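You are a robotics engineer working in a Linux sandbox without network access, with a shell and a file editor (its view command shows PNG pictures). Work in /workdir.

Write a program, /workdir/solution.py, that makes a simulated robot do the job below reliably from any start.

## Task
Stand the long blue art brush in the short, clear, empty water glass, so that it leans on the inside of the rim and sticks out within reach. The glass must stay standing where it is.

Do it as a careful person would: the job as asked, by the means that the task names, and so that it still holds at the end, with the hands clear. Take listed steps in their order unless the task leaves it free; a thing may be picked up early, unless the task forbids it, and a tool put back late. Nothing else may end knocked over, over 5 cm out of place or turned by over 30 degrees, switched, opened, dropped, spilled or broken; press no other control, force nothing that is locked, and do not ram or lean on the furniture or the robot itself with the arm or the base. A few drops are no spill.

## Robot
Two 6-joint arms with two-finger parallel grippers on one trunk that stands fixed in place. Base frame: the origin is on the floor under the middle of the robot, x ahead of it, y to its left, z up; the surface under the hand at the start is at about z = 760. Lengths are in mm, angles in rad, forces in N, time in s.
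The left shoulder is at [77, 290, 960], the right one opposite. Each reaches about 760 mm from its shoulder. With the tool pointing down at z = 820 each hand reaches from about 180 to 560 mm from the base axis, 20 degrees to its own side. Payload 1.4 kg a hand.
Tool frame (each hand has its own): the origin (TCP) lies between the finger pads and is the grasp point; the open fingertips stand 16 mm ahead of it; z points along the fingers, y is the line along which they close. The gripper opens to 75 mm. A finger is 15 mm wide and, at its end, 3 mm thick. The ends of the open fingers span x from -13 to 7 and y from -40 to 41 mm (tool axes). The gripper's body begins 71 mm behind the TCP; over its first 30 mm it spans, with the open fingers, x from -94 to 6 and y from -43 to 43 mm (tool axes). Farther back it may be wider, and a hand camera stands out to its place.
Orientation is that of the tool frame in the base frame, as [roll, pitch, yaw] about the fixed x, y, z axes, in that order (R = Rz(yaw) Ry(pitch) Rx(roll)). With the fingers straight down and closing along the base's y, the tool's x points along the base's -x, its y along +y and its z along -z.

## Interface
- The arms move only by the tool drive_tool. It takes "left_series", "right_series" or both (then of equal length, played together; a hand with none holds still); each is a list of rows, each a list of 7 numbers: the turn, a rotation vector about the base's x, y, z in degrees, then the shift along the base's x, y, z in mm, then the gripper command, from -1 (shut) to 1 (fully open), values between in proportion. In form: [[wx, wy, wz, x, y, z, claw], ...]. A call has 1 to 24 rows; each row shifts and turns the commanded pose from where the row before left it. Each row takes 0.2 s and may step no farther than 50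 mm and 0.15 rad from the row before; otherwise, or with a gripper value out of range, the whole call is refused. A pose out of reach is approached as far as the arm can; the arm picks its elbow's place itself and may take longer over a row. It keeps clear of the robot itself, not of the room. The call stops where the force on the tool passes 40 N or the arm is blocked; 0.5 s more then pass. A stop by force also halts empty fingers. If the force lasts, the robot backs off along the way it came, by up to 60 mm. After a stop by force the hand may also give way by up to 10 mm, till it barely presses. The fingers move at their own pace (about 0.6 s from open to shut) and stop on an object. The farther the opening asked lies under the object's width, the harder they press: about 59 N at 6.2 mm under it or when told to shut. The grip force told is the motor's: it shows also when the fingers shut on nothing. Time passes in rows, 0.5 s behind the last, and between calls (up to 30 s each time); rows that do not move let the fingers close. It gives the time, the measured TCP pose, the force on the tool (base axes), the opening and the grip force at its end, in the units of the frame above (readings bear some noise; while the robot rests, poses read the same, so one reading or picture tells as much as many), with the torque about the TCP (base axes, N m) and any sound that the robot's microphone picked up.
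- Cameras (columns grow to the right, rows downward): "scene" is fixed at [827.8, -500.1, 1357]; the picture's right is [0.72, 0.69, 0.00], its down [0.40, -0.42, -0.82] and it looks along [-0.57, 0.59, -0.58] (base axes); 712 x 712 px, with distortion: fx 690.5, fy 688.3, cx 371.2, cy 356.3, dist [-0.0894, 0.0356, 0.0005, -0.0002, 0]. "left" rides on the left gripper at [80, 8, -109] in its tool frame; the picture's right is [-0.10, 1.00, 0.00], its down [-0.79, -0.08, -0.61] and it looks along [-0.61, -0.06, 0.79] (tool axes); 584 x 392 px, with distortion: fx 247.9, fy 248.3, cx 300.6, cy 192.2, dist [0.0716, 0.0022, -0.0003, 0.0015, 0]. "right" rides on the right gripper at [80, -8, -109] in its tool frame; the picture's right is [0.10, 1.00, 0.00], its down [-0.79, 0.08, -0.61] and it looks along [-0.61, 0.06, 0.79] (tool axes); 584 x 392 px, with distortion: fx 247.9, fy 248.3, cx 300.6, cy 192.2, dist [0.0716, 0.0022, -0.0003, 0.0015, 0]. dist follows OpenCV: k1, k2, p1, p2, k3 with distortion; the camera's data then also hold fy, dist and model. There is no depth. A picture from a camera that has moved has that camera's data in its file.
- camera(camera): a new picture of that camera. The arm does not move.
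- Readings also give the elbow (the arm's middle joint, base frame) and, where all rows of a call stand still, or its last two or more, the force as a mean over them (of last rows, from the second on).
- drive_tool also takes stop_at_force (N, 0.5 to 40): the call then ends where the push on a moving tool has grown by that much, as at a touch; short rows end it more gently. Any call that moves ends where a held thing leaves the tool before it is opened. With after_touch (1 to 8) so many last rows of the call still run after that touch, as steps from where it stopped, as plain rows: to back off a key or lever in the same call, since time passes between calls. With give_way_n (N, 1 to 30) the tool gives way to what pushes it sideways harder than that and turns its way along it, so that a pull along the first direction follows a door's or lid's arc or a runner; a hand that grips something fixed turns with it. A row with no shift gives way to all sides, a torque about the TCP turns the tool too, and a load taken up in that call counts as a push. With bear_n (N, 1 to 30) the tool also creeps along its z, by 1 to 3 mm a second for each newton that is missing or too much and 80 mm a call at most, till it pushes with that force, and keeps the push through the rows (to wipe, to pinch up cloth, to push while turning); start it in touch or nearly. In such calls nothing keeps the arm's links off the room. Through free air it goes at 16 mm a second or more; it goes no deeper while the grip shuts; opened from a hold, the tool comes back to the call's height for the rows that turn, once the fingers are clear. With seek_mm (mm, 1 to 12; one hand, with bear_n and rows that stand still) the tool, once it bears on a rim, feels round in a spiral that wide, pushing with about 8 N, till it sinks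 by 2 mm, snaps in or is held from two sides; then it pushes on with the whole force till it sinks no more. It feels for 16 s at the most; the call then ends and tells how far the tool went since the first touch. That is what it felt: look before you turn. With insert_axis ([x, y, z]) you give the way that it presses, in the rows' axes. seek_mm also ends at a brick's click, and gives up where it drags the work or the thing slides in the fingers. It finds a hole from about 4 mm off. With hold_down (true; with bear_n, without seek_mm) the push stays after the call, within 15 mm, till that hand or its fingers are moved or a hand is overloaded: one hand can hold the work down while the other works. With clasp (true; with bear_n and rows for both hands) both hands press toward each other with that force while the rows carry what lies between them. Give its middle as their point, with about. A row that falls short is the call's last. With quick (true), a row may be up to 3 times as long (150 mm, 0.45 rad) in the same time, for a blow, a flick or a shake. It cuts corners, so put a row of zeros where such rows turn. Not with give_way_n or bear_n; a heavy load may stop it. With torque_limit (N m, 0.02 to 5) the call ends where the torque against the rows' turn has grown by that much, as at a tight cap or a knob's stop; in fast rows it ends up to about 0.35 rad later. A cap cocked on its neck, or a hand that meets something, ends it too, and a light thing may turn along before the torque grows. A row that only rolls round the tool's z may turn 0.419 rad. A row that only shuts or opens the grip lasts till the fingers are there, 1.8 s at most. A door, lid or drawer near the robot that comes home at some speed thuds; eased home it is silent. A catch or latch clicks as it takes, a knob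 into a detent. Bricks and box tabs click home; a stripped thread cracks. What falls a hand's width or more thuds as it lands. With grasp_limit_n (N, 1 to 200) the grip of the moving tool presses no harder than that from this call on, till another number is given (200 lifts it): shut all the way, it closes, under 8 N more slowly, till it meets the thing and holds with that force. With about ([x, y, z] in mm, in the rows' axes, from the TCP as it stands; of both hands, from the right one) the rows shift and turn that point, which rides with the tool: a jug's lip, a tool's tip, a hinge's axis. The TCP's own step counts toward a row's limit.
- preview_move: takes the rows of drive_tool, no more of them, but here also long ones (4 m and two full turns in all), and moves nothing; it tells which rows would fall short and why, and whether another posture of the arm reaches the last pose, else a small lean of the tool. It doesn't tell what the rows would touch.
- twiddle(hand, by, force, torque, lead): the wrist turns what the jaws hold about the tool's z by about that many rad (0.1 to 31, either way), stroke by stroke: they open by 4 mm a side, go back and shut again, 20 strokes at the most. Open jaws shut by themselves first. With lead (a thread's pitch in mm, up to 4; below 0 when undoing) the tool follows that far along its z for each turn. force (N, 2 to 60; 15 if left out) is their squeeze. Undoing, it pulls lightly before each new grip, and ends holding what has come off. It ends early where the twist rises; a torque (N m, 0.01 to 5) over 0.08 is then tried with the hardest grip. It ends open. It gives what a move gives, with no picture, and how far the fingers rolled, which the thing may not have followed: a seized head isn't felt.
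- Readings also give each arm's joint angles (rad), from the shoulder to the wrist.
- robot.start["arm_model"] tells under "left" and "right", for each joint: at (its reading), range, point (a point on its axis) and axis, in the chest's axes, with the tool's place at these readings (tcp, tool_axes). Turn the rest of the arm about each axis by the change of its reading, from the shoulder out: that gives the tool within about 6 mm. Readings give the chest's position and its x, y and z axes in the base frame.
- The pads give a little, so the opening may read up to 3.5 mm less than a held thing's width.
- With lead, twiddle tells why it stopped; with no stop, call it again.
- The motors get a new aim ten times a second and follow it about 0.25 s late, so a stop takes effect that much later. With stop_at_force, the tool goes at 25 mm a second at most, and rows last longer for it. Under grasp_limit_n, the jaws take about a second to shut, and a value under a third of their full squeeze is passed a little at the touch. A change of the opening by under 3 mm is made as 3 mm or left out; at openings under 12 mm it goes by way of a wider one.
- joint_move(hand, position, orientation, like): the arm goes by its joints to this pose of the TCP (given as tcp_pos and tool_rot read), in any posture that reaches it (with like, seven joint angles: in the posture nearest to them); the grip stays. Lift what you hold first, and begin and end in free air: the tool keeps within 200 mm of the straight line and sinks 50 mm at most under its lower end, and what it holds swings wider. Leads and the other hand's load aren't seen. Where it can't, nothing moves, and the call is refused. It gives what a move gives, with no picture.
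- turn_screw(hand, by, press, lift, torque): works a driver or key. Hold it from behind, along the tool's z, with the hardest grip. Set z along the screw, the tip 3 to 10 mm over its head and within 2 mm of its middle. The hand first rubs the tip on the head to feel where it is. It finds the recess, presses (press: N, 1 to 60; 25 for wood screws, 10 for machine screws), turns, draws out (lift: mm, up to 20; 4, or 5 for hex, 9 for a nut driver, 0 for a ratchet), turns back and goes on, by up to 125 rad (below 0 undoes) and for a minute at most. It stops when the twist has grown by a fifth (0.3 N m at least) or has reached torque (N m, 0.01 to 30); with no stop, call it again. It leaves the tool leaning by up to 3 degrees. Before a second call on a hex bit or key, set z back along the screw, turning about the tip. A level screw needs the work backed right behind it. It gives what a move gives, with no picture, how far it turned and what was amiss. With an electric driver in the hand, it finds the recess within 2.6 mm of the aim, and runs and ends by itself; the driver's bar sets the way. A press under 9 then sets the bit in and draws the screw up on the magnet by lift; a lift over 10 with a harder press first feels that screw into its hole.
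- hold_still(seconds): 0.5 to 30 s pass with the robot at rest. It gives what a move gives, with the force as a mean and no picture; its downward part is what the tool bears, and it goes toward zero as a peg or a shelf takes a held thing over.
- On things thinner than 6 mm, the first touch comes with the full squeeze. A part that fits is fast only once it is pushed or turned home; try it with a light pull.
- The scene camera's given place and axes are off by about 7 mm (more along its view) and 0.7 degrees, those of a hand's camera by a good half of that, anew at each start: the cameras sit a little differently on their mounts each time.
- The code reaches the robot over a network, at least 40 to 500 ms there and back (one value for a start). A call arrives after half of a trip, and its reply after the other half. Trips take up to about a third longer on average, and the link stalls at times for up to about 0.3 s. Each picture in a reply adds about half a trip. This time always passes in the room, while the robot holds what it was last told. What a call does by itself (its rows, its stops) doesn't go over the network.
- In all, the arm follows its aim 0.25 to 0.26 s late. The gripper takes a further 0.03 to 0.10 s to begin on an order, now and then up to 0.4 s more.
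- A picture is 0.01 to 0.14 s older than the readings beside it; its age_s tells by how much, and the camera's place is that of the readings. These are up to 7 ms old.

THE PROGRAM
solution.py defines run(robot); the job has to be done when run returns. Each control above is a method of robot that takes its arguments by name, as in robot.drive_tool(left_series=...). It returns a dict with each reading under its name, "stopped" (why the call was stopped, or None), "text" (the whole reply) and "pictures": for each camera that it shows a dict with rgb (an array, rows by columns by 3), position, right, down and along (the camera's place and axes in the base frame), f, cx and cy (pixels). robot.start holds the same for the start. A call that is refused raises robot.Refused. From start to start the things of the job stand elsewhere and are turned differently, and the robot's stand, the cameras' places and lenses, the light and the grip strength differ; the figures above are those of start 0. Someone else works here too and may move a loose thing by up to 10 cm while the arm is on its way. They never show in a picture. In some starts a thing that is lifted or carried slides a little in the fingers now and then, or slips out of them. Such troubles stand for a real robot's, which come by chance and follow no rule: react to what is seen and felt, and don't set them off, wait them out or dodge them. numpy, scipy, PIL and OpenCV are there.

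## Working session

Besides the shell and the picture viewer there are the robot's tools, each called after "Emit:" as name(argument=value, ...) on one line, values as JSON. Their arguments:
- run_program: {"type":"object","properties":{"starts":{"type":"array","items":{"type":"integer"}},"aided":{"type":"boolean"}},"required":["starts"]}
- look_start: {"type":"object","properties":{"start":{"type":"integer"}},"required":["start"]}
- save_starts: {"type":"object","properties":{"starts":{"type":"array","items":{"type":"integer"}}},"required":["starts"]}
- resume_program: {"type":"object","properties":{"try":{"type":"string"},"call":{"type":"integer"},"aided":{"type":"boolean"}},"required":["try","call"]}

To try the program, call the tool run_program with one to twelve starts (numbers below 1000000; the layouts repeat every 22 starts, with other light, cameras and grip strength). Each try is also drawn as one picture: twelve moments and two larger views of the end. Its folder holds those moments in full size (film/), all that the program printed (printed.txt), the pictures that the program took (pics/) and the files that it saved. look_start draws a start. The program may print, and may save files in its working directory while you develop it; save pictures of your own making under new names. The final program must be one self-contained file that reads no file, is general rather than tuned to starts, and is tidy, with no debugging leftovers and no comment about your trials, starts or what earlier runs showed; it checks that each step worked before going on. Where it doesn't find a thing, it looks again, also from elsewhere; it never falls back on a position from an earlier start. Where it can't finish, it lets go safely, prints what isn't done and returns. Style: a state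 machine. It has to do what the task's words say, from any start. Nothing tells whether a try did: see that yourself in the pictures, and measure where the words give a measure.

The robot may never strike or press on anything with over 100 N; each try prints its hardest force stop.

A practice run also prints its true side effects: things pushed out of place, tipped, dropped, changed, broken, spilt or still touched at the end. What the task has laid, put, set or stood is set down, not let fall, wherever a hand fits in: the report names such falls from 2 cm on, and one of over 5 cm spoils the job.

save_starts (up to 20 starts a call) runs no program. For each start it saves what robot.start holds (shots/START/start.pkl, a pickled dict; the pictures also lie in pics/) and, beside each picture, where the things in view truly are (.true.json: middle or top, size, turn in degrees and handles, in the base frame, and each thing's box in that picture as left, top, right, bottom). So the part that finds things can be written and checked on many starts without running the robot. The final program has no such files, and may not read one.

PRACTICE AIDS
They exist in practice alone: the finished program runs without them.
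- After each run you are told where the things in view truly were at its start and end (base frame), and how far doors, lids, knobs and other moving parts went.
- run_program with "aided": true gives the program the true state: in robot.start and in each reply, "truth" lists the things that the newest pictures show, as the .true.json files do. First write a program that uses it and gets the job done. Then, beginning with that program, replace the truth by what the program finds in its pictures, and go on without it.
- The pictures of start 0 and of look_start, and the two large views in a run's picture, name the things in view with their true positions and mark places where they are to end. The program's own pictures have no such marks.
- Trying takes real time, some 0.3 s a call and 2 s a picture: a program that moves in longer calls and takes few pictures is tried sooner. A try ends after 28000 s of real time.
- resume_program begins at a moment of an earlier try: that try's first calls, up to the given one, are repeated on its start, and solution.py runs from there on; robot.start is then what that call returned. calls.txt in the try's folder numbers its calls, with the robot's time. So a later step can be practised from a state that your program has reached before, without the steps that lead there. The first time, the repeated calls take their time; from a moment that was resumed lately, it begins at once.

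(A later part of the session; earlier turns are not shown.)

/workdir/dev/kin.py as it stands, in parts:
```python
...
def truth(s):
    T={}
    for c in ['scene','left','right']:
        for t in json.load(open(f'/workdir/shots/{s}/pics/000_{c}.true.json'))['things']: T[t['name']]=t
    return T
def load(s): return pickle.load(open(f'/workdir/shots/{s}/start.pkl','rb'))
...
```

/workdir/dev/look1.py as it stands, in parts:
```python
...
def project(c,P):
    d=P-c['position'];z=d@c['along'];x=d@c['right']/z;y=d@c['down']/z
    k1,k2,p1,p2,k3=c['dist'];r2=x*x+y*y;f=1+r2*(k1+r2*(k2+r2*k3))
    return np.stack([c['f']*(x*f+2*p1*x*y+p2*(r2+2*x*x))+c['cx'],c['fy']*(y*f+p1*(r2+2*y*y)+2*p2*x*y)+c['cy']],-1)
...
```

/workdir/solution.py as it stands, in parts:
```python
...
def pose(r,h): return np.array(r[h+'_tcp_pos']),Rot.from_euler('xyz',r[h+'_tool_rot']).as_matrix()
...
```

View /workdir/dev/a.png

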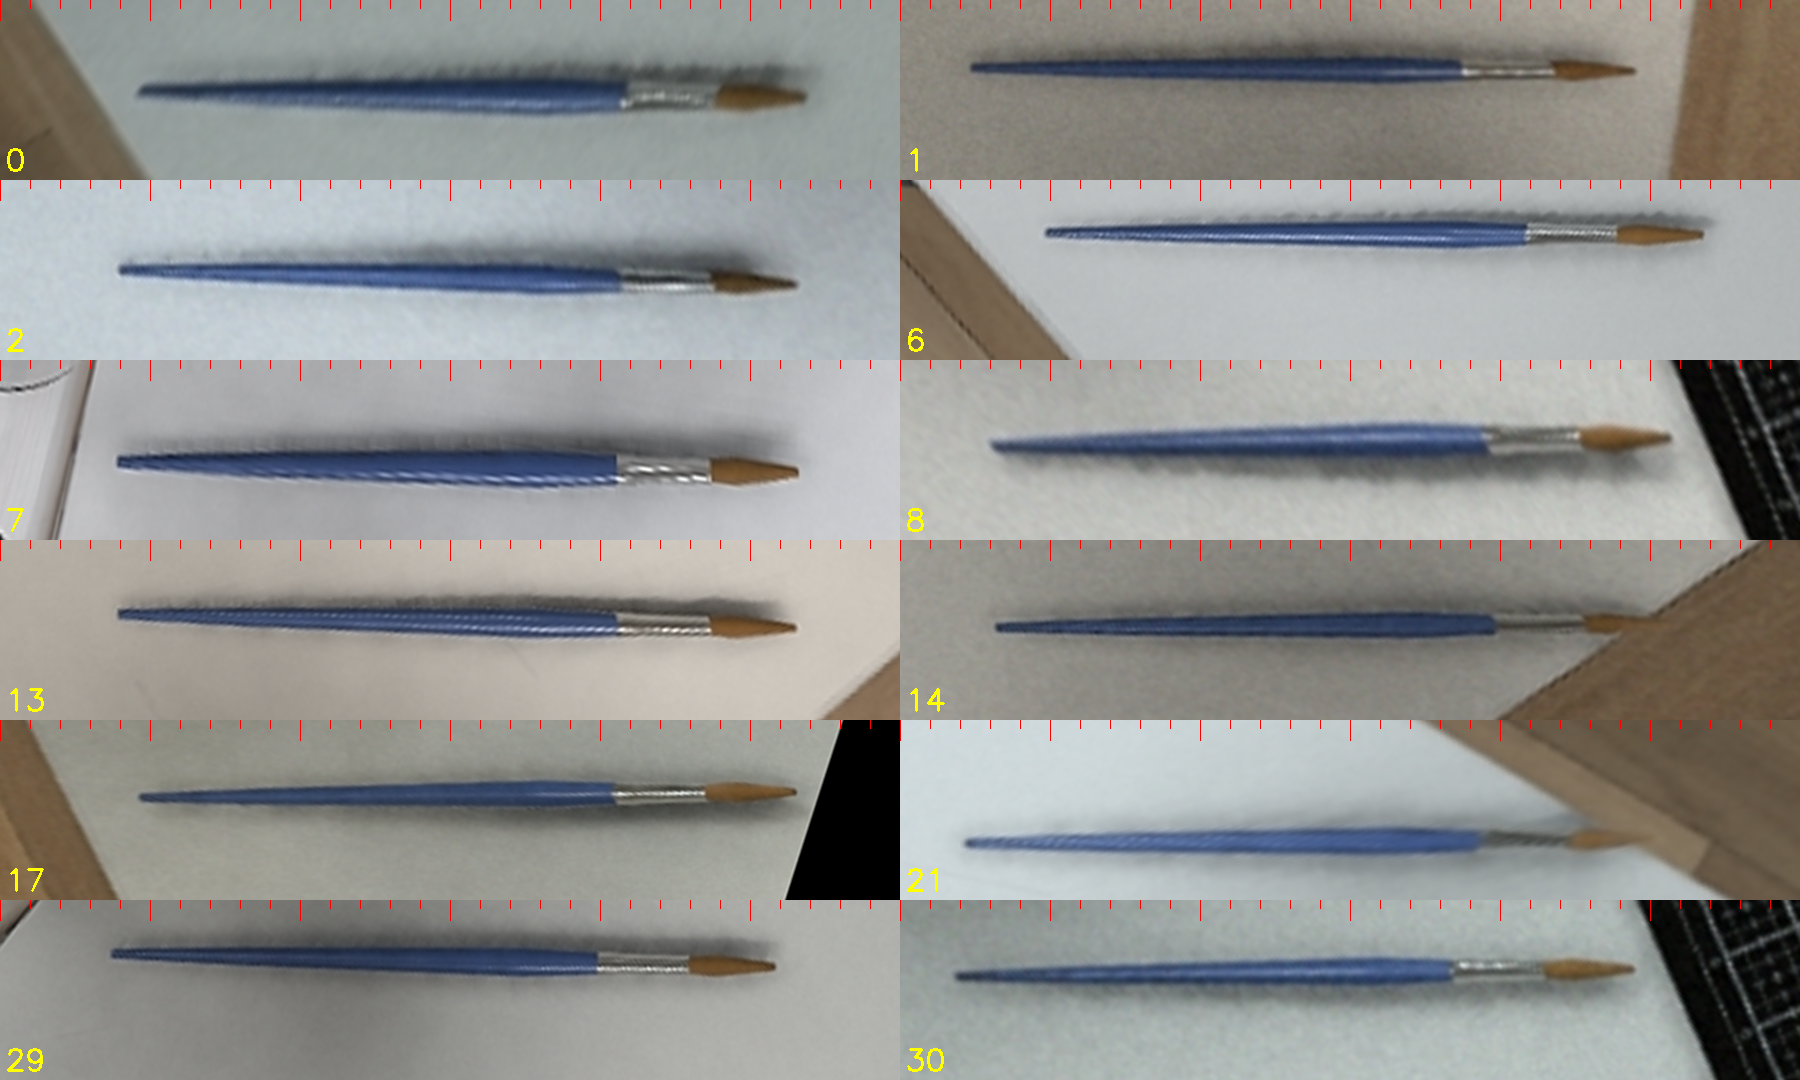

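View /workdir/dev/b.png

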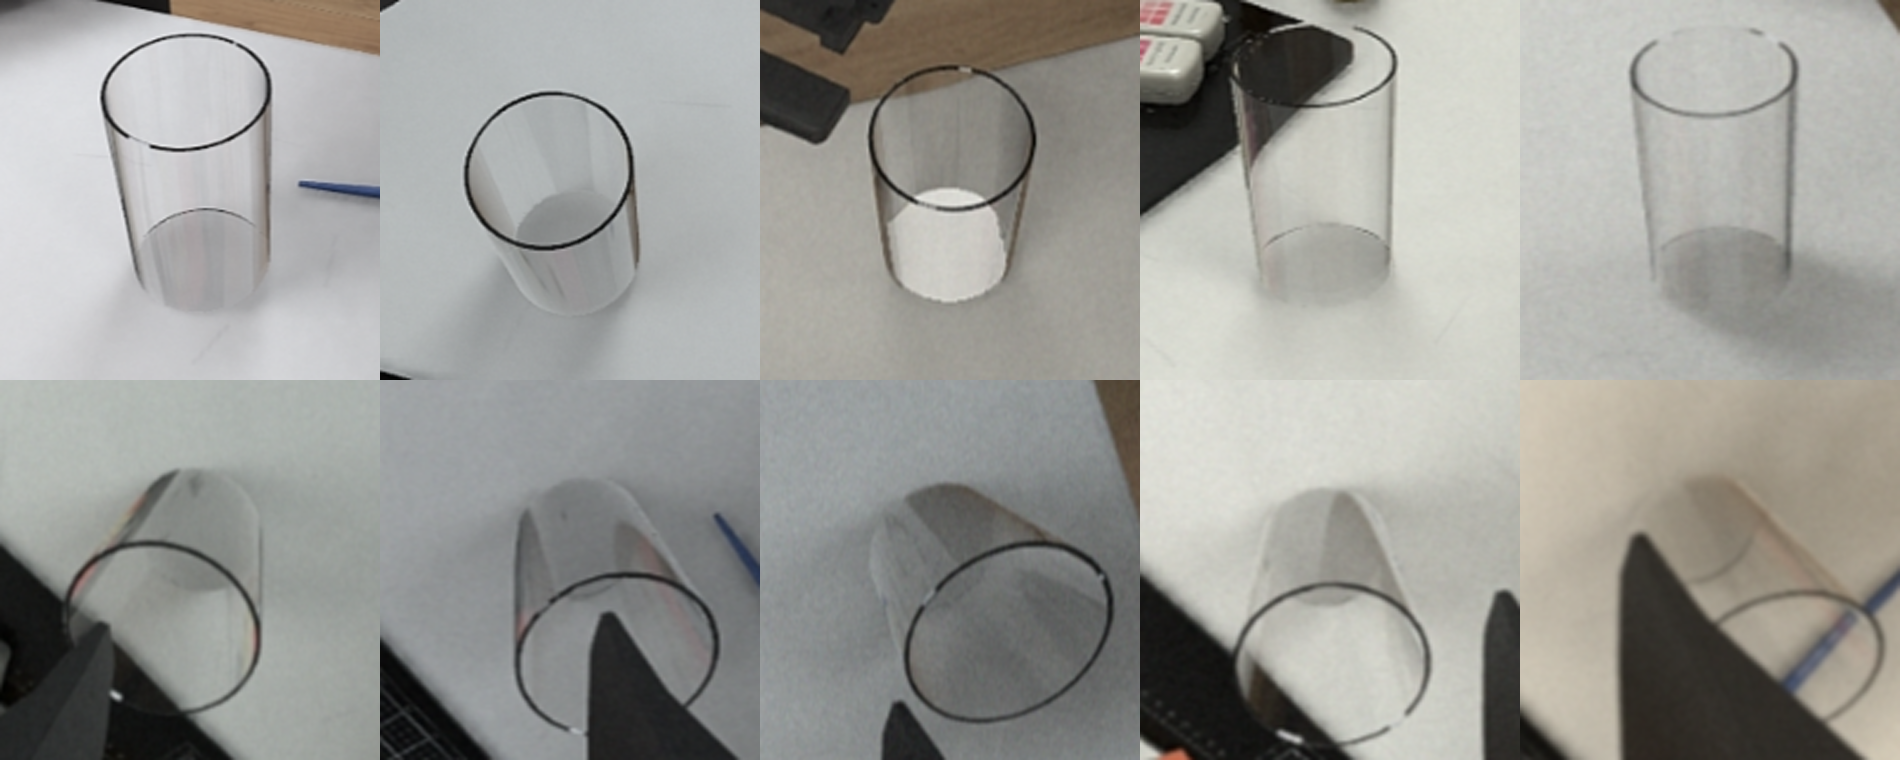

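```bash
cd /workdir && mkdir -p src && cat > src/a_head.py <<'E'
"""Stand the blue art brush in the water glass, leaning on the inside of the rim.

One hand pinches the brush off the table and sets it into the glass. The other
hand lends its camera, so that two views measure the brush against the rim.
Lengths are in mm and angles in rad, in the base frame unless a name says otherwise.
"""
from collections import namedtuple
from itertools import product

import cv2
import numpy as np
from scipy.optimize import least_squares
from scipy.spatial.transform import Rotation

UP = np.array([0.0, 0.0, 1.0])
TABLE_Z = 760.0
WORK_AREA = ((170.0, 800.0), (-400.0, 420.0))

BRUSH_LENGTH = 225.0
HANDLE_LENGTH = 166.0
FERRULE_LENGTH = 31.0
BRUSH_RADIUS = 4.5
LYING_Z = TABLE_Z + BRUSH_RADIUS

RIM_Z = TABLE_Z + 110.0
RIM_RADIUS = 34.0
GLASS_RADIUS = 36.0
GLASS_FLOOR_Z = TABLE_Z + 9.0
GLASS_FLOOR_RADIUS = 28.0

Pose = namedtuple("Pose", "p R")
Brush = namedtuple("Brush", "butt axis")
Brush.__doc__ = "The free end of the handle, and the direction from there to the bristles."


# ---------------------------------------------------------------- geometry

def norm(v):
    return np.linalg.norm(v, axis=-1)


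def unit(v):
    return v / np.maximum(norm(v), 1e-9)[..., None]


def turn(rotvec):
    return Rotation.from_rotvec(rotvec).as_matrix()


def rotvec_between(R0, R1):
    return Rotation.from_matrix(R1 @ np.swapaxes(R0, -1, -2)).as_rotvec()


def angle_between(a, b):
    return np.arccos(np.clip(np.sum(unit(a) * unit(b), -1), -1.0, 1.0))


def heading(azimuth):
    return np.stack([np.cos(azimuth), np.sin(azimuth), np.zeros_like(azimuth)], -1)


def grid(*axes):
    return np.array(list(product(*axes)), float).T


def along(brush, s):
    """The points of the brush that lie s from the free end of its handle."""
    return brush.butt + np.multiply.outer(s, brush.axis)


def ring(centre, count=48, radius=RIM_RADIUS):
    return centre[..., None, :] + radius * heading(np.arange(count) * 2 * np.pi / count)


def sight_gap(eye, points, spheres):
    """How far the sight lines from eye to points (..., n, 3) clear the spheres (..., m, 4)."""
    line = points - eye[..., None, :]
    centres = spheres[..., :3] - eye[..., None, :]
    length = norm(line)[..., None]
    ahead = (line / length) @ np.swapaxes(centres, -1, -2)
    nearest = np.clip(ahead, 0.0, length)
    square = np.sum(centres ** 2, -1)[..., None, :] - 2 * ahead * nearest + nearest ** 2
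    return (np.sqrt(np.maximum(square, 0.0)) - spheres[..., None, :, 3]).min(-1)

E
cat > src/b_vision.py <<'E'

# ------------------------------------------------------------------ vision

BrushSighting = namedtuple("BrushSighting", "normal span marks strength")
BrushSighting.__doc__ = """The plane through the camera that holds the brush, the stretch of it that
shows, the rays to its landmarks (by their distance along the brush) and the length of blue seen."""
RimSighting = namedtuple("RimSighting", "rays centre cover")


class View:
    """One picture with its camera and the robot parts (as spheres) that may hide things in it."""

    RIDGE_DIRECTIONS = 8

    def __init__(self, picture, robot_spheres, tcp=None):
        self.origin = np.array(picture["position"], float)
        self.axes = np.stack([picture["right"], picture["down"], picture["along"]], 1).astype(float)
        self.focal = np.array([picture["f"], picture.get("fy", picture["f"])], float)
        self.middle = np.array([picture["cx"], picture["cy"]], float)
        self.dist = np.array(picture.get("dist", np.zeros(5)), float)
        self.spheres = robot_spheres
        self.on_hand = tcp is not None
        self.pivot = tcp if self.on_hand else self.origin
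        rgb = np.asarray(picture["rgb"], np.float32)
        self.size = np.array(rgb.shape[1::-1])
        self.grey = np.log(cv2.GaussianBlur(rgb.mean(2), (0, 0), 0.6) + 25.0)
        tone = np.log(cv2.GaussianBlur(rgb, (0, 0), 0.6) + 14.0)
        white = (self.grey > np.percentile(self.grey, 70)) & (np.ptp(tone, axis=2) < 0.3)
        if white.sum() > 500:
            tone -= np.median(tone[white], 0)
        red, green, blue = np.moveaxis(tone, 2, 0)
        self.blue = np.maximum(np.minimum(blue - red, 1.7 * (blue - green)) - 0.06, 0.0)
        self.brown = red - blue
        self._ridges = None

    def project(self, points):
        local = (points - self.origin) @ self.axes
        depth = np.maximum(local[..., 2], 1e-3)
        x, y = local[..., 0] / depth, local[..., 1] / depth
        r2 = x * x + y * y
        k1, k2, p1, p2, k3 = self.dist
        gain = 1 + r2 * (k1 + r2 * (k2 + r2 * k3))
        bent = np.stack([x * gain + 2 * p1 * x * y + p2 * (r2 + 2 * x * x),
                         y * gain + 2 * p2 * x * y + p1 * (r2 + 2 * y * y)], -1)
        return np.where(r2[..., None] < 3.0, bent * self.focal + self.middle, -1e3)

    def rays(self, pixels):
        matrix = np.array([[self.focal[0], 0, self.middle[0]], [0, self.focal[1], self.middle[1]], [0, 0, 1]])
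        flat = cv2.undistortPoints(pixels.reshape(-1, 1, 2).astype(float), matrix, self.dist)[:, 0]
        return unit(np.c_[flat, np.ones(len(flat))] @ self.axes.T)

    def frames(self, points, border=2.0):
        pixels = self.project(points)
        return np.all((pixels > border) & (pixels < self.size - 1 - border), -1)

    def shows(self, points, margin=0.0):
        return self.frames(points) & (sight_gap(self.origin, points, self.spheres) > margin)

    @staticmethod
    def sample(layer, pixels, border=cv2.BORDER_CONSTANT):
        return cv2.remap(layer, pixels.astype(np.float32), None, cv2.INTER_LINEAR, borderMode=border)

    def pixel_size(self, point):
        return norm(point - self.origin) / self.focal[0]

    @property
    def ridges(self):
        """For each direction across a line, how much each pixel looks like a thin dark line (0 to 1)."""
        if self._ridges is None:
            pixels = np.stack(np.meshgrid(*map(np.arange, self.size)), -1)
            layers = []
            for across in heading(np.arange(self.RIDGE_DIRECTIONS) * np.pi / self.RIDGE_DIRECTIONS)[:, :2]:
                flanks = [self.sample(self.grey, pixels + side * across, cv2.BORDER_REPLICATE) for side in (-2.5, 2.5)]
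                lengthwise = across[::-1] * (1.5, -1.5)
                depth = np.minimum(*flanks) - self.grey
                depth = np.minimum.reduce([self.sample(depth, pixels + k * lengthwise) for k in (-1, 0, 1)])
                layers.append(cv2.dilate(np.clip((depth - 0.02) / 0.08, 0, 1), np.ones((3, 3), np.uint8)))
            self._ridges = np.stack(layers)
        return self._ridges


def ring_normals(pixels):
    tangent = np.roll(pixels, -1, -2) - np.roll(pixels, 1, -2)
    return unit(tangent[..., ::-1] * (1.0, -1.0))


def score_rings(view, rings):
    """The share of each ring (n, points, 3) that runs along a thin dark line."""
    pixels = view.project(rings)
    across = ring_normals(pixels)
    layer = np.rint(np.arctan2(across[..., 1], across[..., 0]) * view.RIDGE_DIRECTIONS / np.pi).astype(int)
    inside = np.all((pixels >= 0) & (pixels <= view.size - 1), -1)
    column, row = np.moveaxis(np.rint(pixels * inside[..., None]).astype(int), -1, 0)
    return (view.ridges[layer % view.RIDGE_DIRECTIONS, row, column] * inside).mean(-1)


def trace_rim(view, guess):
    """Follow the dark line near the ring guess (points, 3); None unless it is a clean ellipse."""
    pixels = view.project(guess)
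    across = ring_normals(pixels)
    phase = np.arange(len(guess)) * 2 * np.pi / len(guess)
    basis = np.stack([np.ones_like(phase), np.cos(phase), np.sin(phase), np.cos(2 * phase), np.sin(2 * phase)], 1)
    step, flank = 0.25, 10
    offset = np.zeros(len(guess))
    for reach in (4.0, 2.0, 1.25):
        steps = np.arange(-reach - flank * step, reach + flank * step + 0.01, step)
        spots = pixels[:, None] + (offset[:, None] + steps)[..., None] * across[:, None]
        profile = view.sample(view.grey, spots, cv2.BORDER_REPLICATE)
        left, centre, right = profile[:, :-2 * flank], profile[:, flank:-flank], profile[:, 2 * flank:]
        peak = ((left + right) / 2 - centre).argmax(1)
        clear = (np.minimum(left, right) - centre)[np.arange(len(peak)), peak] > 0.05
        found = offset + steps[flank:-flank][peak]
        for spread in (2.0, 1.0, 0.6, 0.6):
            weight = clear / (1 + ((found - offset) / spread) ** 2) ** 2
            offset = basis @ np.linalg.solve(basis.T @ (basis * weight[:, None]) + 0.05 * np.eye(5),
                                             basis.T @ (weight * found))
    good = clear & (np.abs(found - offset) < 0.7)
    if good.mean() < 0.45:
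        return None
    return RimSighting(view.rays((pixels + found[:, None] * across)[good]), guess.mean(0), good.mean())


def best_rim(view, rings, tries=4):
    """Trace the best few of these rings that lie apart, and keep the most complete."""
    scores = np.concatenate([score_rings(view, part[:, ::2]) for part in np.array_split(rings, 1 + len(rings) // 8000)])
    centres = rings[:, ::len(rings[0]) // 2].mean(1)
    traced = []
    for _ in range(tries):
        best = scores.argmax()
        if scores[best] < 0.3:
            break
        traced.append(trace_rim(view, rings[best]))
        scores[norm(centres - centres[best]) < 8.0] = 0.0
    return max(filter(None, traced), key=lambda rim: rim.cover, default=None)


def see_rim(view, glass):
    """The rim near where it is expected, allowing for the camera's own error."""
    sight = unit(glass - view.origin)
    side = unit(np.cross(sight, UP))
    swing = np.arange(-1.0, 1.001, 0.05) * 0.17 if view.on_hand else np.arange(-1.0, 1.001, 0.1) * 0.03
    a, b, scale = grid(swing, swing, (0.92, 0.96, 1.0, 1.04, 1.08) if view.on_hand else (1.0,))
    turns = turn(a[:, None] * side + b[:, None] * np.cross(sight, side))
    rings = ring(view.origin + scale[:, None] * (glass - view.origin), 64) - view.origin
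    return best_rim(view, rings @ np.swapaxes(turns, 1, 2) + view.origin)


def search_rim(view):
    """The rim anywhere in the work area."""
    levels = (-30.0, -15.0, 0.0, 15.0, 30.0) if view.on_hand else (0.0,)
    centres = grid(np.arange(*WORK_AREA[0], 3.0), np.arange(*WORK_AREA[1], 3.0), RIM_Z + np.array(levels)).T
    centres = centres[view.frames(centres, 10.0) & (norm(centres - view.origin) < (600.0 if view.on_hand else 2000.0))]
    return best_rim(view, ring(centres.astype(np.float32), 64).astype(np.float32), 8) if len(centres) else None


def see_brush(view, guess, band=30.0, slack=35.0):
    """The blue handle within band of the guess; its ends count as landmarks within slack of theirs."""
    side = unit(np.cross(guess.axis, along(guess, HANDLE_LENGTH / 2) - view.origin))
    s = np.arange(-slack - 10.0, HANDLE_LENGTH + slack + 10.0)
    t = np.arange(-band - 15.0, band + 15.01, 0.5)
    strip = view.sample(view.blue, view.project(along(guess, s)[:, None] + t[:, None] * side))
    strip = cv2.morphologyEx(strip, cv2.MORPH_TOPHAT, np.ones((1, 41), np.uint8))

    share = s / HANDLE_LENGTH
    starts, ends = grid(*[np.arange(-band, band + 0.1, 1.5)] * 2)
    lines = starts[:, None] + np.outer(ends - starts, share)
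    columns = np.clip(np.rint((lines - t[0]) * 2).astype(int), 0, len(t) - 1)
    smooth = cv2.blur(np.minimum(strip, 0.5), (9, 1))
    line = lines[smooth[np.arange(len(s)), columns].sum(1).argmax()]

    for _ in range(3):
        apart = np.abs(t - line[:, None])
        core = np.where(apart < 2.5, strip, 0.0).max(1)
        level = np.median(np.sort(core)[-40:])
        if level < 0.2:
            return None
        weight = np.where(apart < 8.0, np.minimum(strip, 0.6 * level), 0.0) ** 2
        middle = weight @ t / (weight.sum(1) + 1e-9)
        rows = core > 0.3 * level
        trust = rows / (1 + (middle - line) ** 2)
        line = np.polyval(np.polyfit(s, middle, 1, w=trust), s)
    rows &= np.abs(middle - line) < 2.0

    edges = np.flatnonzero(np.diff(np.r_[0, cv2.medianBlur(rows.astype(np.uint8)[:, None], 5)[:, 0], 0]))
    runs = [(first, last - 1) for first, last in edges.reshape(-1, 2) if last - first >= 10]
    seen = sum(last - first + 1 for first, last in runs)
    if seen < 35:
        return None
    first, last = runs[0][0], runs[-1][1]
    last -= np.argmax(core[last::-1] > 0.5 * np.median(core[max(first, last - 12):last + 1]))
    points = along(guess, s) + line[:, None] * side
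    normal = unit(np.cross(points[first] - view.origin, points[last] - view.origin))

    marks = {}
    for row, place in ((first, 0.0), (last, HANDLE_LENGTH)):
        around = points[np.clip([row - 5, row, row + 5], 0, len(s) - 1)]
        if abs(s[row] - place) < slack and view.shows(around, 1.0 if view.on_hand else 6.0).all():
            marks[place] = unit(points[row] - view.origin)
    return BrushSighting(normal, (s[first], s[last]), marks, seen)


def on_plane(view, rays, z):
    return view.origin + rays * ((z - view.origin[2]) / np.minimum(rays[..., 2:], -0.05))


def search_brush(view):
    """The brush lying anywhere in the work area, as (brush, sighting), or None."""
    cell = 1.5
    xs, ys = (np.arange(low - 110.0, high + 110.0, cell) for low, high in WORK_AREA)
    plane = np.stack([*np.meshgrid(xs, ys), np.full((len(ys), len(xs)), LYING_Z)], -1)
    blue = view.sample(view.blue, view.project(plane))
    thin = cv2.morphologyEx(blue, cv2.MORPH_TOPHAT, cv2.getStructuringElement(cv2.MORPH_ELLIPSE, (15, 15)))
    mask = cv2.morphologyEx((thin > 0.16).astype(np.uint8), cv2.MORPH_CLOSE, np.ones((3, 3), np.uint8))
    count, labels, stats, _ = cv2.connectedComponentsWithStats(mask)
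    best, best_score = None, 0.0
    for label in range(1, count):
        if not 100 < stats[label, cv2.CC_STAT_AREA] < 1600:
            continue
        blob = plane[labels == label]
        centre = blob.mean(0)
        _, spread, directions = np.linalg.svd(blob - centre, full_matrices=False)
        if spread[0] < 7 * spread[1]:
            continue
        for axis in (directions[0], -directions[0]):
            s = (blob - centre) @ axis
            length = np.ptp(s)
            if not 85.0 < length < 1.25 * HANDLE_LENGTH:
                continue
            for butt in (s.min(), s.max() - HANDLE_LENGTH):
                brush = Brush(centre + butt * axis, axis)
                score = likeness(view, brush) * min(length, HANDLE_LENGTH) / HANDLE_LENGTH
                if score > max(best_score, 0.35):
                    sighting = see_brush(view, brush, 8.0)
                    if sighting and sighting.marks:
                        best, best_score = (brush, sighting), score
    return best


def likeness(view, brush):
    """How well a lying brush fits the picture: a blue handle that thickens toward brown bristles (0 to 1)."""
    s = np.arange(0.0, BRUSH_LENGTH, 2.0)
    points = along(brush, s)
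    pixels = view.project(points[:, None] + np.arange(-12.0, 12.1)[:, None] * np.cross(brush.axis, UP))
    blue, brown = view.sample(view.blue, pixels), view.sample(view.brown, pixels)
    shown = view.shows(points)
    handle = shown & (s < HANDLE_LENGTH)
    if handle.sum() < 35:
        return 0.0
    filled = np.mean(blue[handle, 9:16].max(1) > 0.12)
    taper = np.corrcoef(np.minimum(s[handle], 130.0), blue[handle].sum(1) + 1e-6 * s[handle])[0, 1]
    bristles = shown & (np.abs(s - HANDLE_LENGTH - FERRULE_LENGTH - 12.0) < 9.0)
    tuft = np.clip(np.mean(brown[bristles, 9:16].max(1)) / 0.45, 0, 1) if bristles.any() else 0.5
    return filled * (0.6 * max(taper, 0.0) + 0.4 * tuft)


class Fit:
    """Brush, glass and each camera's own error, fitted together to the sightings.

    A held brush is expected near the guess, a lying one on the table. Each
    entry of sightings is (view, brush sighting or None, rim sighting or None).
    """

    def __init__(self, sightings, brush, glass, lying, doubt=(12.0, 0.1)):
        self.sightings, self.guess, self.glass_guess = sightings, brush, glass
        self.lying, self.doubt = lying, doubt
        solved = least_squares(self.errors, np.zeros(8 + 6 * len(sightings)), loss="soft_l1", f_scale=2.0, max_nfev=60)
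        self.brush, self.glass, self.corrections = self.unpack(solved.x)
        self.misfit = np.abs(solved.fun).max()

    def unpack(self, x):
        axis = unit(self.guess.axis + x[3:6] / 100.0)
        brush = Brush(along(self.guess, BRUSH_LENGTH / 2) + x[:3] - axis * BRUSH_LENGTH / 2, axis)
        corrections = [(turn(part[:3] / 100.0), part[3:]) for part in x[8:].reshape(-1, 6)]
        return brush, self.glass_guess + np.r_[x[6:8], 0.0], corrections

    def errors(self, x):
        brush, glass, corrections = self.unpack(x)
        errors = [x[:3] / self.doubt[0], x[3:6] / 100.0 / self.doubt[1], x[6:8] / 25.0]
        if self.lying:
            errors.append([(along(brush, BRUSH_LENGTH / 2)[2] - LYING_Z) / 2.0, brush.axis[2] / 0.015])
        for (view, handle, rim), (R, shift), part in zip(self.sightings, corrections, x[8:].reshape(-1, 6)):
            errors += [part[:3] / (4.5 if view.on_hand else 0.8), part[3:] / 5.0]
            eye = view.pivot + R @ (view.origin - view.pivot) + shift
            if handle:
                normal = R @ handle.normal
                ends = along(brush, np.array(handle.span))
                errors.append((ends - eye) @ normal / (0.3 + 0.4 * view.pixel_size(ends)))
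                for place, ray in handle.marks.items():
                    mark = along(brush, place)
                    errors.append([(mark - eye) @ np.cross(R @ ray, normal) / (0.7 + view.pixel_size(mark))])
            if rim:
                rays = rim.rays @ R.T
                outward = eye + rays * ((RIM_Z - eye[2]) / rays[:, 2:]) - glass
                slant = np.abs(rays[:, 2]) / norm(np.cross(rays, np.cross(unit(outward), UP)))
                errors.append((norm(outward) - RIM_RADIUS) * slant / view.pixel_size(glass))
        return np.concatenate(errors)

    def brush_as_read(self, index):
        """The brush in the frame in which the hand of this view reads its pose."""
        (R, shift), pivot = self.corrections[index], self.sightings[index][0].pivot
        return Brush(pivot + R.T @ (self.brush.butt - pivot - shift), R.T @ self.brush.axis)

E
cat > dev/t_vis.py <<'E'
import sys,time;sys.path.insert(0,'dev')
from kin import truth,load
exec(open('src/a_head.py').read()+open('src/b_vision.py').read())
np.set_printoptions(precision=1,suppress=True,linewidth=170)
NOS=np.array([[0,0,-1e4,1.]])
for s in range(40):
    st=load(s);T=truth(s);t0=time.time()
    v=View(st['pictures']['scene'],NOS)
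    G=np.array(T['brush water glass']['centre']);G[2]=870
    b=T['art brush'];u=heading(np.radians(b['yaw']));B=Brush(np.array(b['centre'])-u*112.5,u)
    rim=search_rim(v);t1=time.time();f=search_brush(v);t2=time.time()
    if rim is None or f is None: print(s,'MISS',rim is None,f is None);continue
    fit=Fit([(v,f[1],rim)],f[0],rim.centre.astype(float),True,(30,.3))
    pts=on_plane(v,rim.rays,RIM_Z)[:,:2];sol=np.linalg.lstsq(np.c_[2*pts,np.ones(len(pts))],(pts**2).sum(1),rcond=None)[0]
    m={k:on_plane(v,r,LYING_Z) for k,r in f[1].marks.items()}
    print(s,'cover %.2f r %.1f'%(rim.cover,np.sqrt(sol[2]+sol[:2]@sol[:2])),'dG',fit.glass-G,'dB',along(fit.brush,112.5)-along(B,112.5),'ang %.1f'%np.degrees(angle_between(fit.brush.axis,u)),'like %.2f'%likeness(v,f[0]),'len',norm(m[0]-m[166]).round(1) if len(m)==2 else list(m),'mis %.1f'%fit.misfit,'t %.1f %.1f %.1f'%(t1-t0,t2-t1,time.time()-t2))
E
python3 dev/t_vis.py
```

```text
0 cover 0.94 r 35.1 dG [17.3 -5.2  0. ] dB [14.5 -9.4 -1.3] ang 1.4 like 0.94 len 157.0 mis 2.3 t 0.7 0.0 0.0
1 cover 0.98 r 33.9 dG [15.5 -6.8  0. ] dB [12.4 -6.4 -1. ] ang 0.6 like 0.90 len 161.0 mis 1.2 t 0.5 0.0 0.0
2 cover 0.45 r 34.0 dG [ 1.5 -3.3  0. ] dB [-0.  -5.8 -0.6] ang 1.2 like 0.94 len 164.0 mis 0.5 t 0.6 0.0 0.0
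3 cover 0.92 r 35.0 dG [ 9. -6.  0.] dB [ 5.9 -4.3 -1.1] ang 0.5 like 0.95 len 163.0 mis 1.6 t 0.5 0.0 0.0
4 cover 1.00 r 35.0 dG [6.4 2.5 0. ] dB [ 1.4 -0.5 -0.5] ang 0.1 like 0.98 len 170.0 mis 1.2 t 0.5 0.0 0.0
5 cover 0.78 r 35.3 dG [19.7 -3.5  0. ] dB [15.8 -3.6 -1. ] ang 0.4 like 0.94 len 161.0 mis 2.2 t 0.5 0.0 0.0
6 cover 1.00 r 34.3 dG [11.6 -4.7  0. ] dB [  8.8 -10.6  -1.2] ang 0.7 like 0.94 len 158.0 mis 2.5 t 0.5 0.0 0.0
7 cover 0.95 r 35.6 dG [16.9 -3.6  0. ] dB [14.7 -4.9 -1.6] ang 0.8 like 0.97 len 165.0 mis 2.2 t 0.4 0.0 0.0
8 cover 0.75 r 35.7 dG [15.4 12.5  0. ] dB [11.9 10.4 -1.2] ang 1.3 like 0.96 len 159.9 mis 1.9 t 0.6 0.0 0.0
9 cover 1.00 r 34.7 dG [14.1  0.6  0. ] dB [ 9.9 -3.  -1.2] ang 0.3 like 0.93 len 162.0 mis 1.5 t 0.5 0.0 0.0
10 cover 0.89 r 35.0 dG [11.8 19.9  0. ] dB [ 9.3 13.1 -0.6] ang 0.6 like 0.95 len 167.9 mis 1.0 t 0.5 0.0 0.0
11 cover 0.53 r 37.6 dG [ 1.4 15.4  0. ] dB [-2.9 10.1 -1.5] ang 0.7 like 0.98 len 162.0 mis 2.6 t 0.5 0.0 0.0
12 cover 0.95 r 34.4 dG [  9.9 -14.8   0. ] dB [  3.1 -14.5  -0.7] ang 2.2 like 0.98 len 164.9 mis 0.7 t 0.6 0.0 0.0
13 cover 0.64 r 35.0 dG [17.1  0.9  0. ] dB [12.4  2.3 -0.9] ang 1.3 like 0.95 len 165.0 mis 1.2 t 0.4 0.0 0.0
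14 cover 0.98 r 34.0 dG [ 1.9 -3.3  0. ] dB [ 0.9 -4.  -0.6] ang 0.4 like 0.96 len 164.0 mis 0.5 t 0.5 0.0 0.0
15 cover 0.94 r 35.7 dG [13.4 -1.1  0. ] dB [ 6.7 -2.2 -1.2] ang 1.5 like 0.94 len 162.0 mis 2.7 t 0.5 0.0 0.0
16 cover 0.94 r 35.7 dG [20.4  6.5  0. ] dB [15.8  2.9 -1.2] ang 0.4 like 0.98 len 164.0 mis 1.9 t 0.6 0.0 0.0
17 cover 0.97 r 34.7 dG [12.9 -0.4  0. ] dB [ 6.6 -1.3 -1.2] ang 1.8 like 0.93 len 156.0 mis 2.0 t 0.4 0.0 0.0
18 cover 0.56 r 34.4 dG [-2.   4.6  0. ] dB [-5.2  6.6 -1. ] ang 1.0 like 0.93 len 158.0 mis 1.5 t 0.5 0.0 0.0
19 cover 0.70 r 36.0 dG [ 4.8 13.6  0. ] dB [ 2.5 12.8 -1. ] ang 1.7 like 0.98 len 166.0 mis 2.3 t 0.6 0.0 0.0
20 cover 1.00 r 34.4 dG [26.4  5.4  0. ] dB [24.2  1.6 -1. ] ang 0.7 like 0.95 len 164.0 mis 0.9 t 0.5 0.0 0.0
21 cover 0.80 r 35.0 dG [35.3 -2.3  0. ] dB [28.6 -5.3 -0.6] ang 0.1 like 0.99 len 169.0 mis 1.1 t 0.5 0.0 0.0
22 cover 1.00 r 35.1 dG [13.6 -3.4  0. ] dB [ 7.8 -7.7 -1.2] ang 1.0 like 0.94 len 158.0 mis 2.4 t 0.5 0.0 0.0
23 cover 0.80 r 35.0 dG [15.8  1.   0. ] dB [11.8  0.9 -0.9] ang 0.8 like 0.95 len 166.0 mis 1.1 t 0.5 0.0 0.0
24 cover 0.97 r 34.4 dG [13.9 -1.2  0. ] dB [11.4 -5.9 -1.3] ang 1.2 like 0.96 len 161.0 mis 1.8 t 0.5 0.0 0.0
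25 cover 0.73 r 34.3 dG [10.5  6.7  0. ] dB [ 5.5  5.7 -0.4] ang 0.6 like 0.98 len 168.0 mis 0.9 t 0.5 0.0 0.0
26 cover 0.89 r 34.9 dG [ 0.3 10.3  0. ] dB [-1.3  4.8 -1.2] ang 0.2 like 0.94 len 162.0 mis 1.7 t 0.5 0.0 0.0
27 cover 0.98 r 35.2 dG [16.9 -0.4  0. ] dB [14.5 -4.4 -1.2] ang 0.7 like 0.98 len 163.0 mis 2.0 t 0.4 0.0 0.0
28 cover 0.94 r 34.9 dG [ 2.6 10.1  0. ] dB [-3.2  5.6 -1.2] ang 2.3 like 0.95 len 158.0 mis 2.0 t 0.4 0.0 0.0
29 cover 1.00 r 34.4 dG [13.  -5.2  0. ] dB [ 9.9 -7.4 -1.2] ang 1.1 like 0.94 len 160.0 mis 2.1 t 0.4 0.0 0.0
30 cover 1.00 r 35.5 dG [ 5.8 12.8  0. ] dB [ 5.3 10.3 -1. ] ang 1.0 like 0.96 len 159.0 mis 2.8 t 0.6 0.0 0.0
31 cover 0.80 r 33.5 dG [11.  19.3  0. ] dB [ 5.1 13.2 -1.1] ang 1.2 like 0.92 len 153.8 mis 2.1 t 0.6 0.0 0.0
32 cover 0.69 r 33.8 dG [ 1.7 -6.9  0. ] dB [ 5.1 -9.3 -0.4] ang 0.8 like 0.98 len 169.0 mis 0.9 t 0.6 0.0 0.0
33 cover 0.91 r 35.3 dG [8.9 2.  0. ] dB [ 4.7 -2.9 -1.2] ang 1.6 like 0.94 len 159.0 mis 1.9 t 0.5 0.0 0.0
34 cover 0.92 r 34.9 dG [  4.2 -20.6   0. ] dB [ -0.1 -23.   -0.7] ang 0.3 like 0.94 len 168.0 mis 2.0 t 0.5 0.0 0.0
35 cover 0.55 r 35.1 dG [7.3 6.7 0. ] dB [ 4.8  7.9 -1. ] ang 1.8 like 0.96 len 163.0 mis 1.3 t 0.5 0.0 0.0
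36 cover 0.72 r 34.5 dG [13.5  5.2  0. ] dB [ 9.6  1.4 -1.4] ang 0.8 like 0.95 len 161.0 mis 1.7 t 0.5 0.0 0.0
37 cover 0.91 r 34.5 dG [10.1 -2.8  0. ] dB [ 9.6 -4.4 -1.3] ang 0.9 like 0.92 len 159.0 mis 2.2 t 0.5 0.0 0.0
38 cover 0.80 r 34.6 dG [8.9 7.8 0. ] dB [ 4.   8.6 -0.8] ang 0.6 like 0.95 len 162.0 mis 1.1 t 0.5 0.0 0.0
39 cover 0.98 r 35.6 dG [10.5  2.9  0. ] dB [ 4.7  2.8 -1.2] ang 1.6 like 0.97 len 162.0 mis 2.7 t 0.4 0.0 0.0
```

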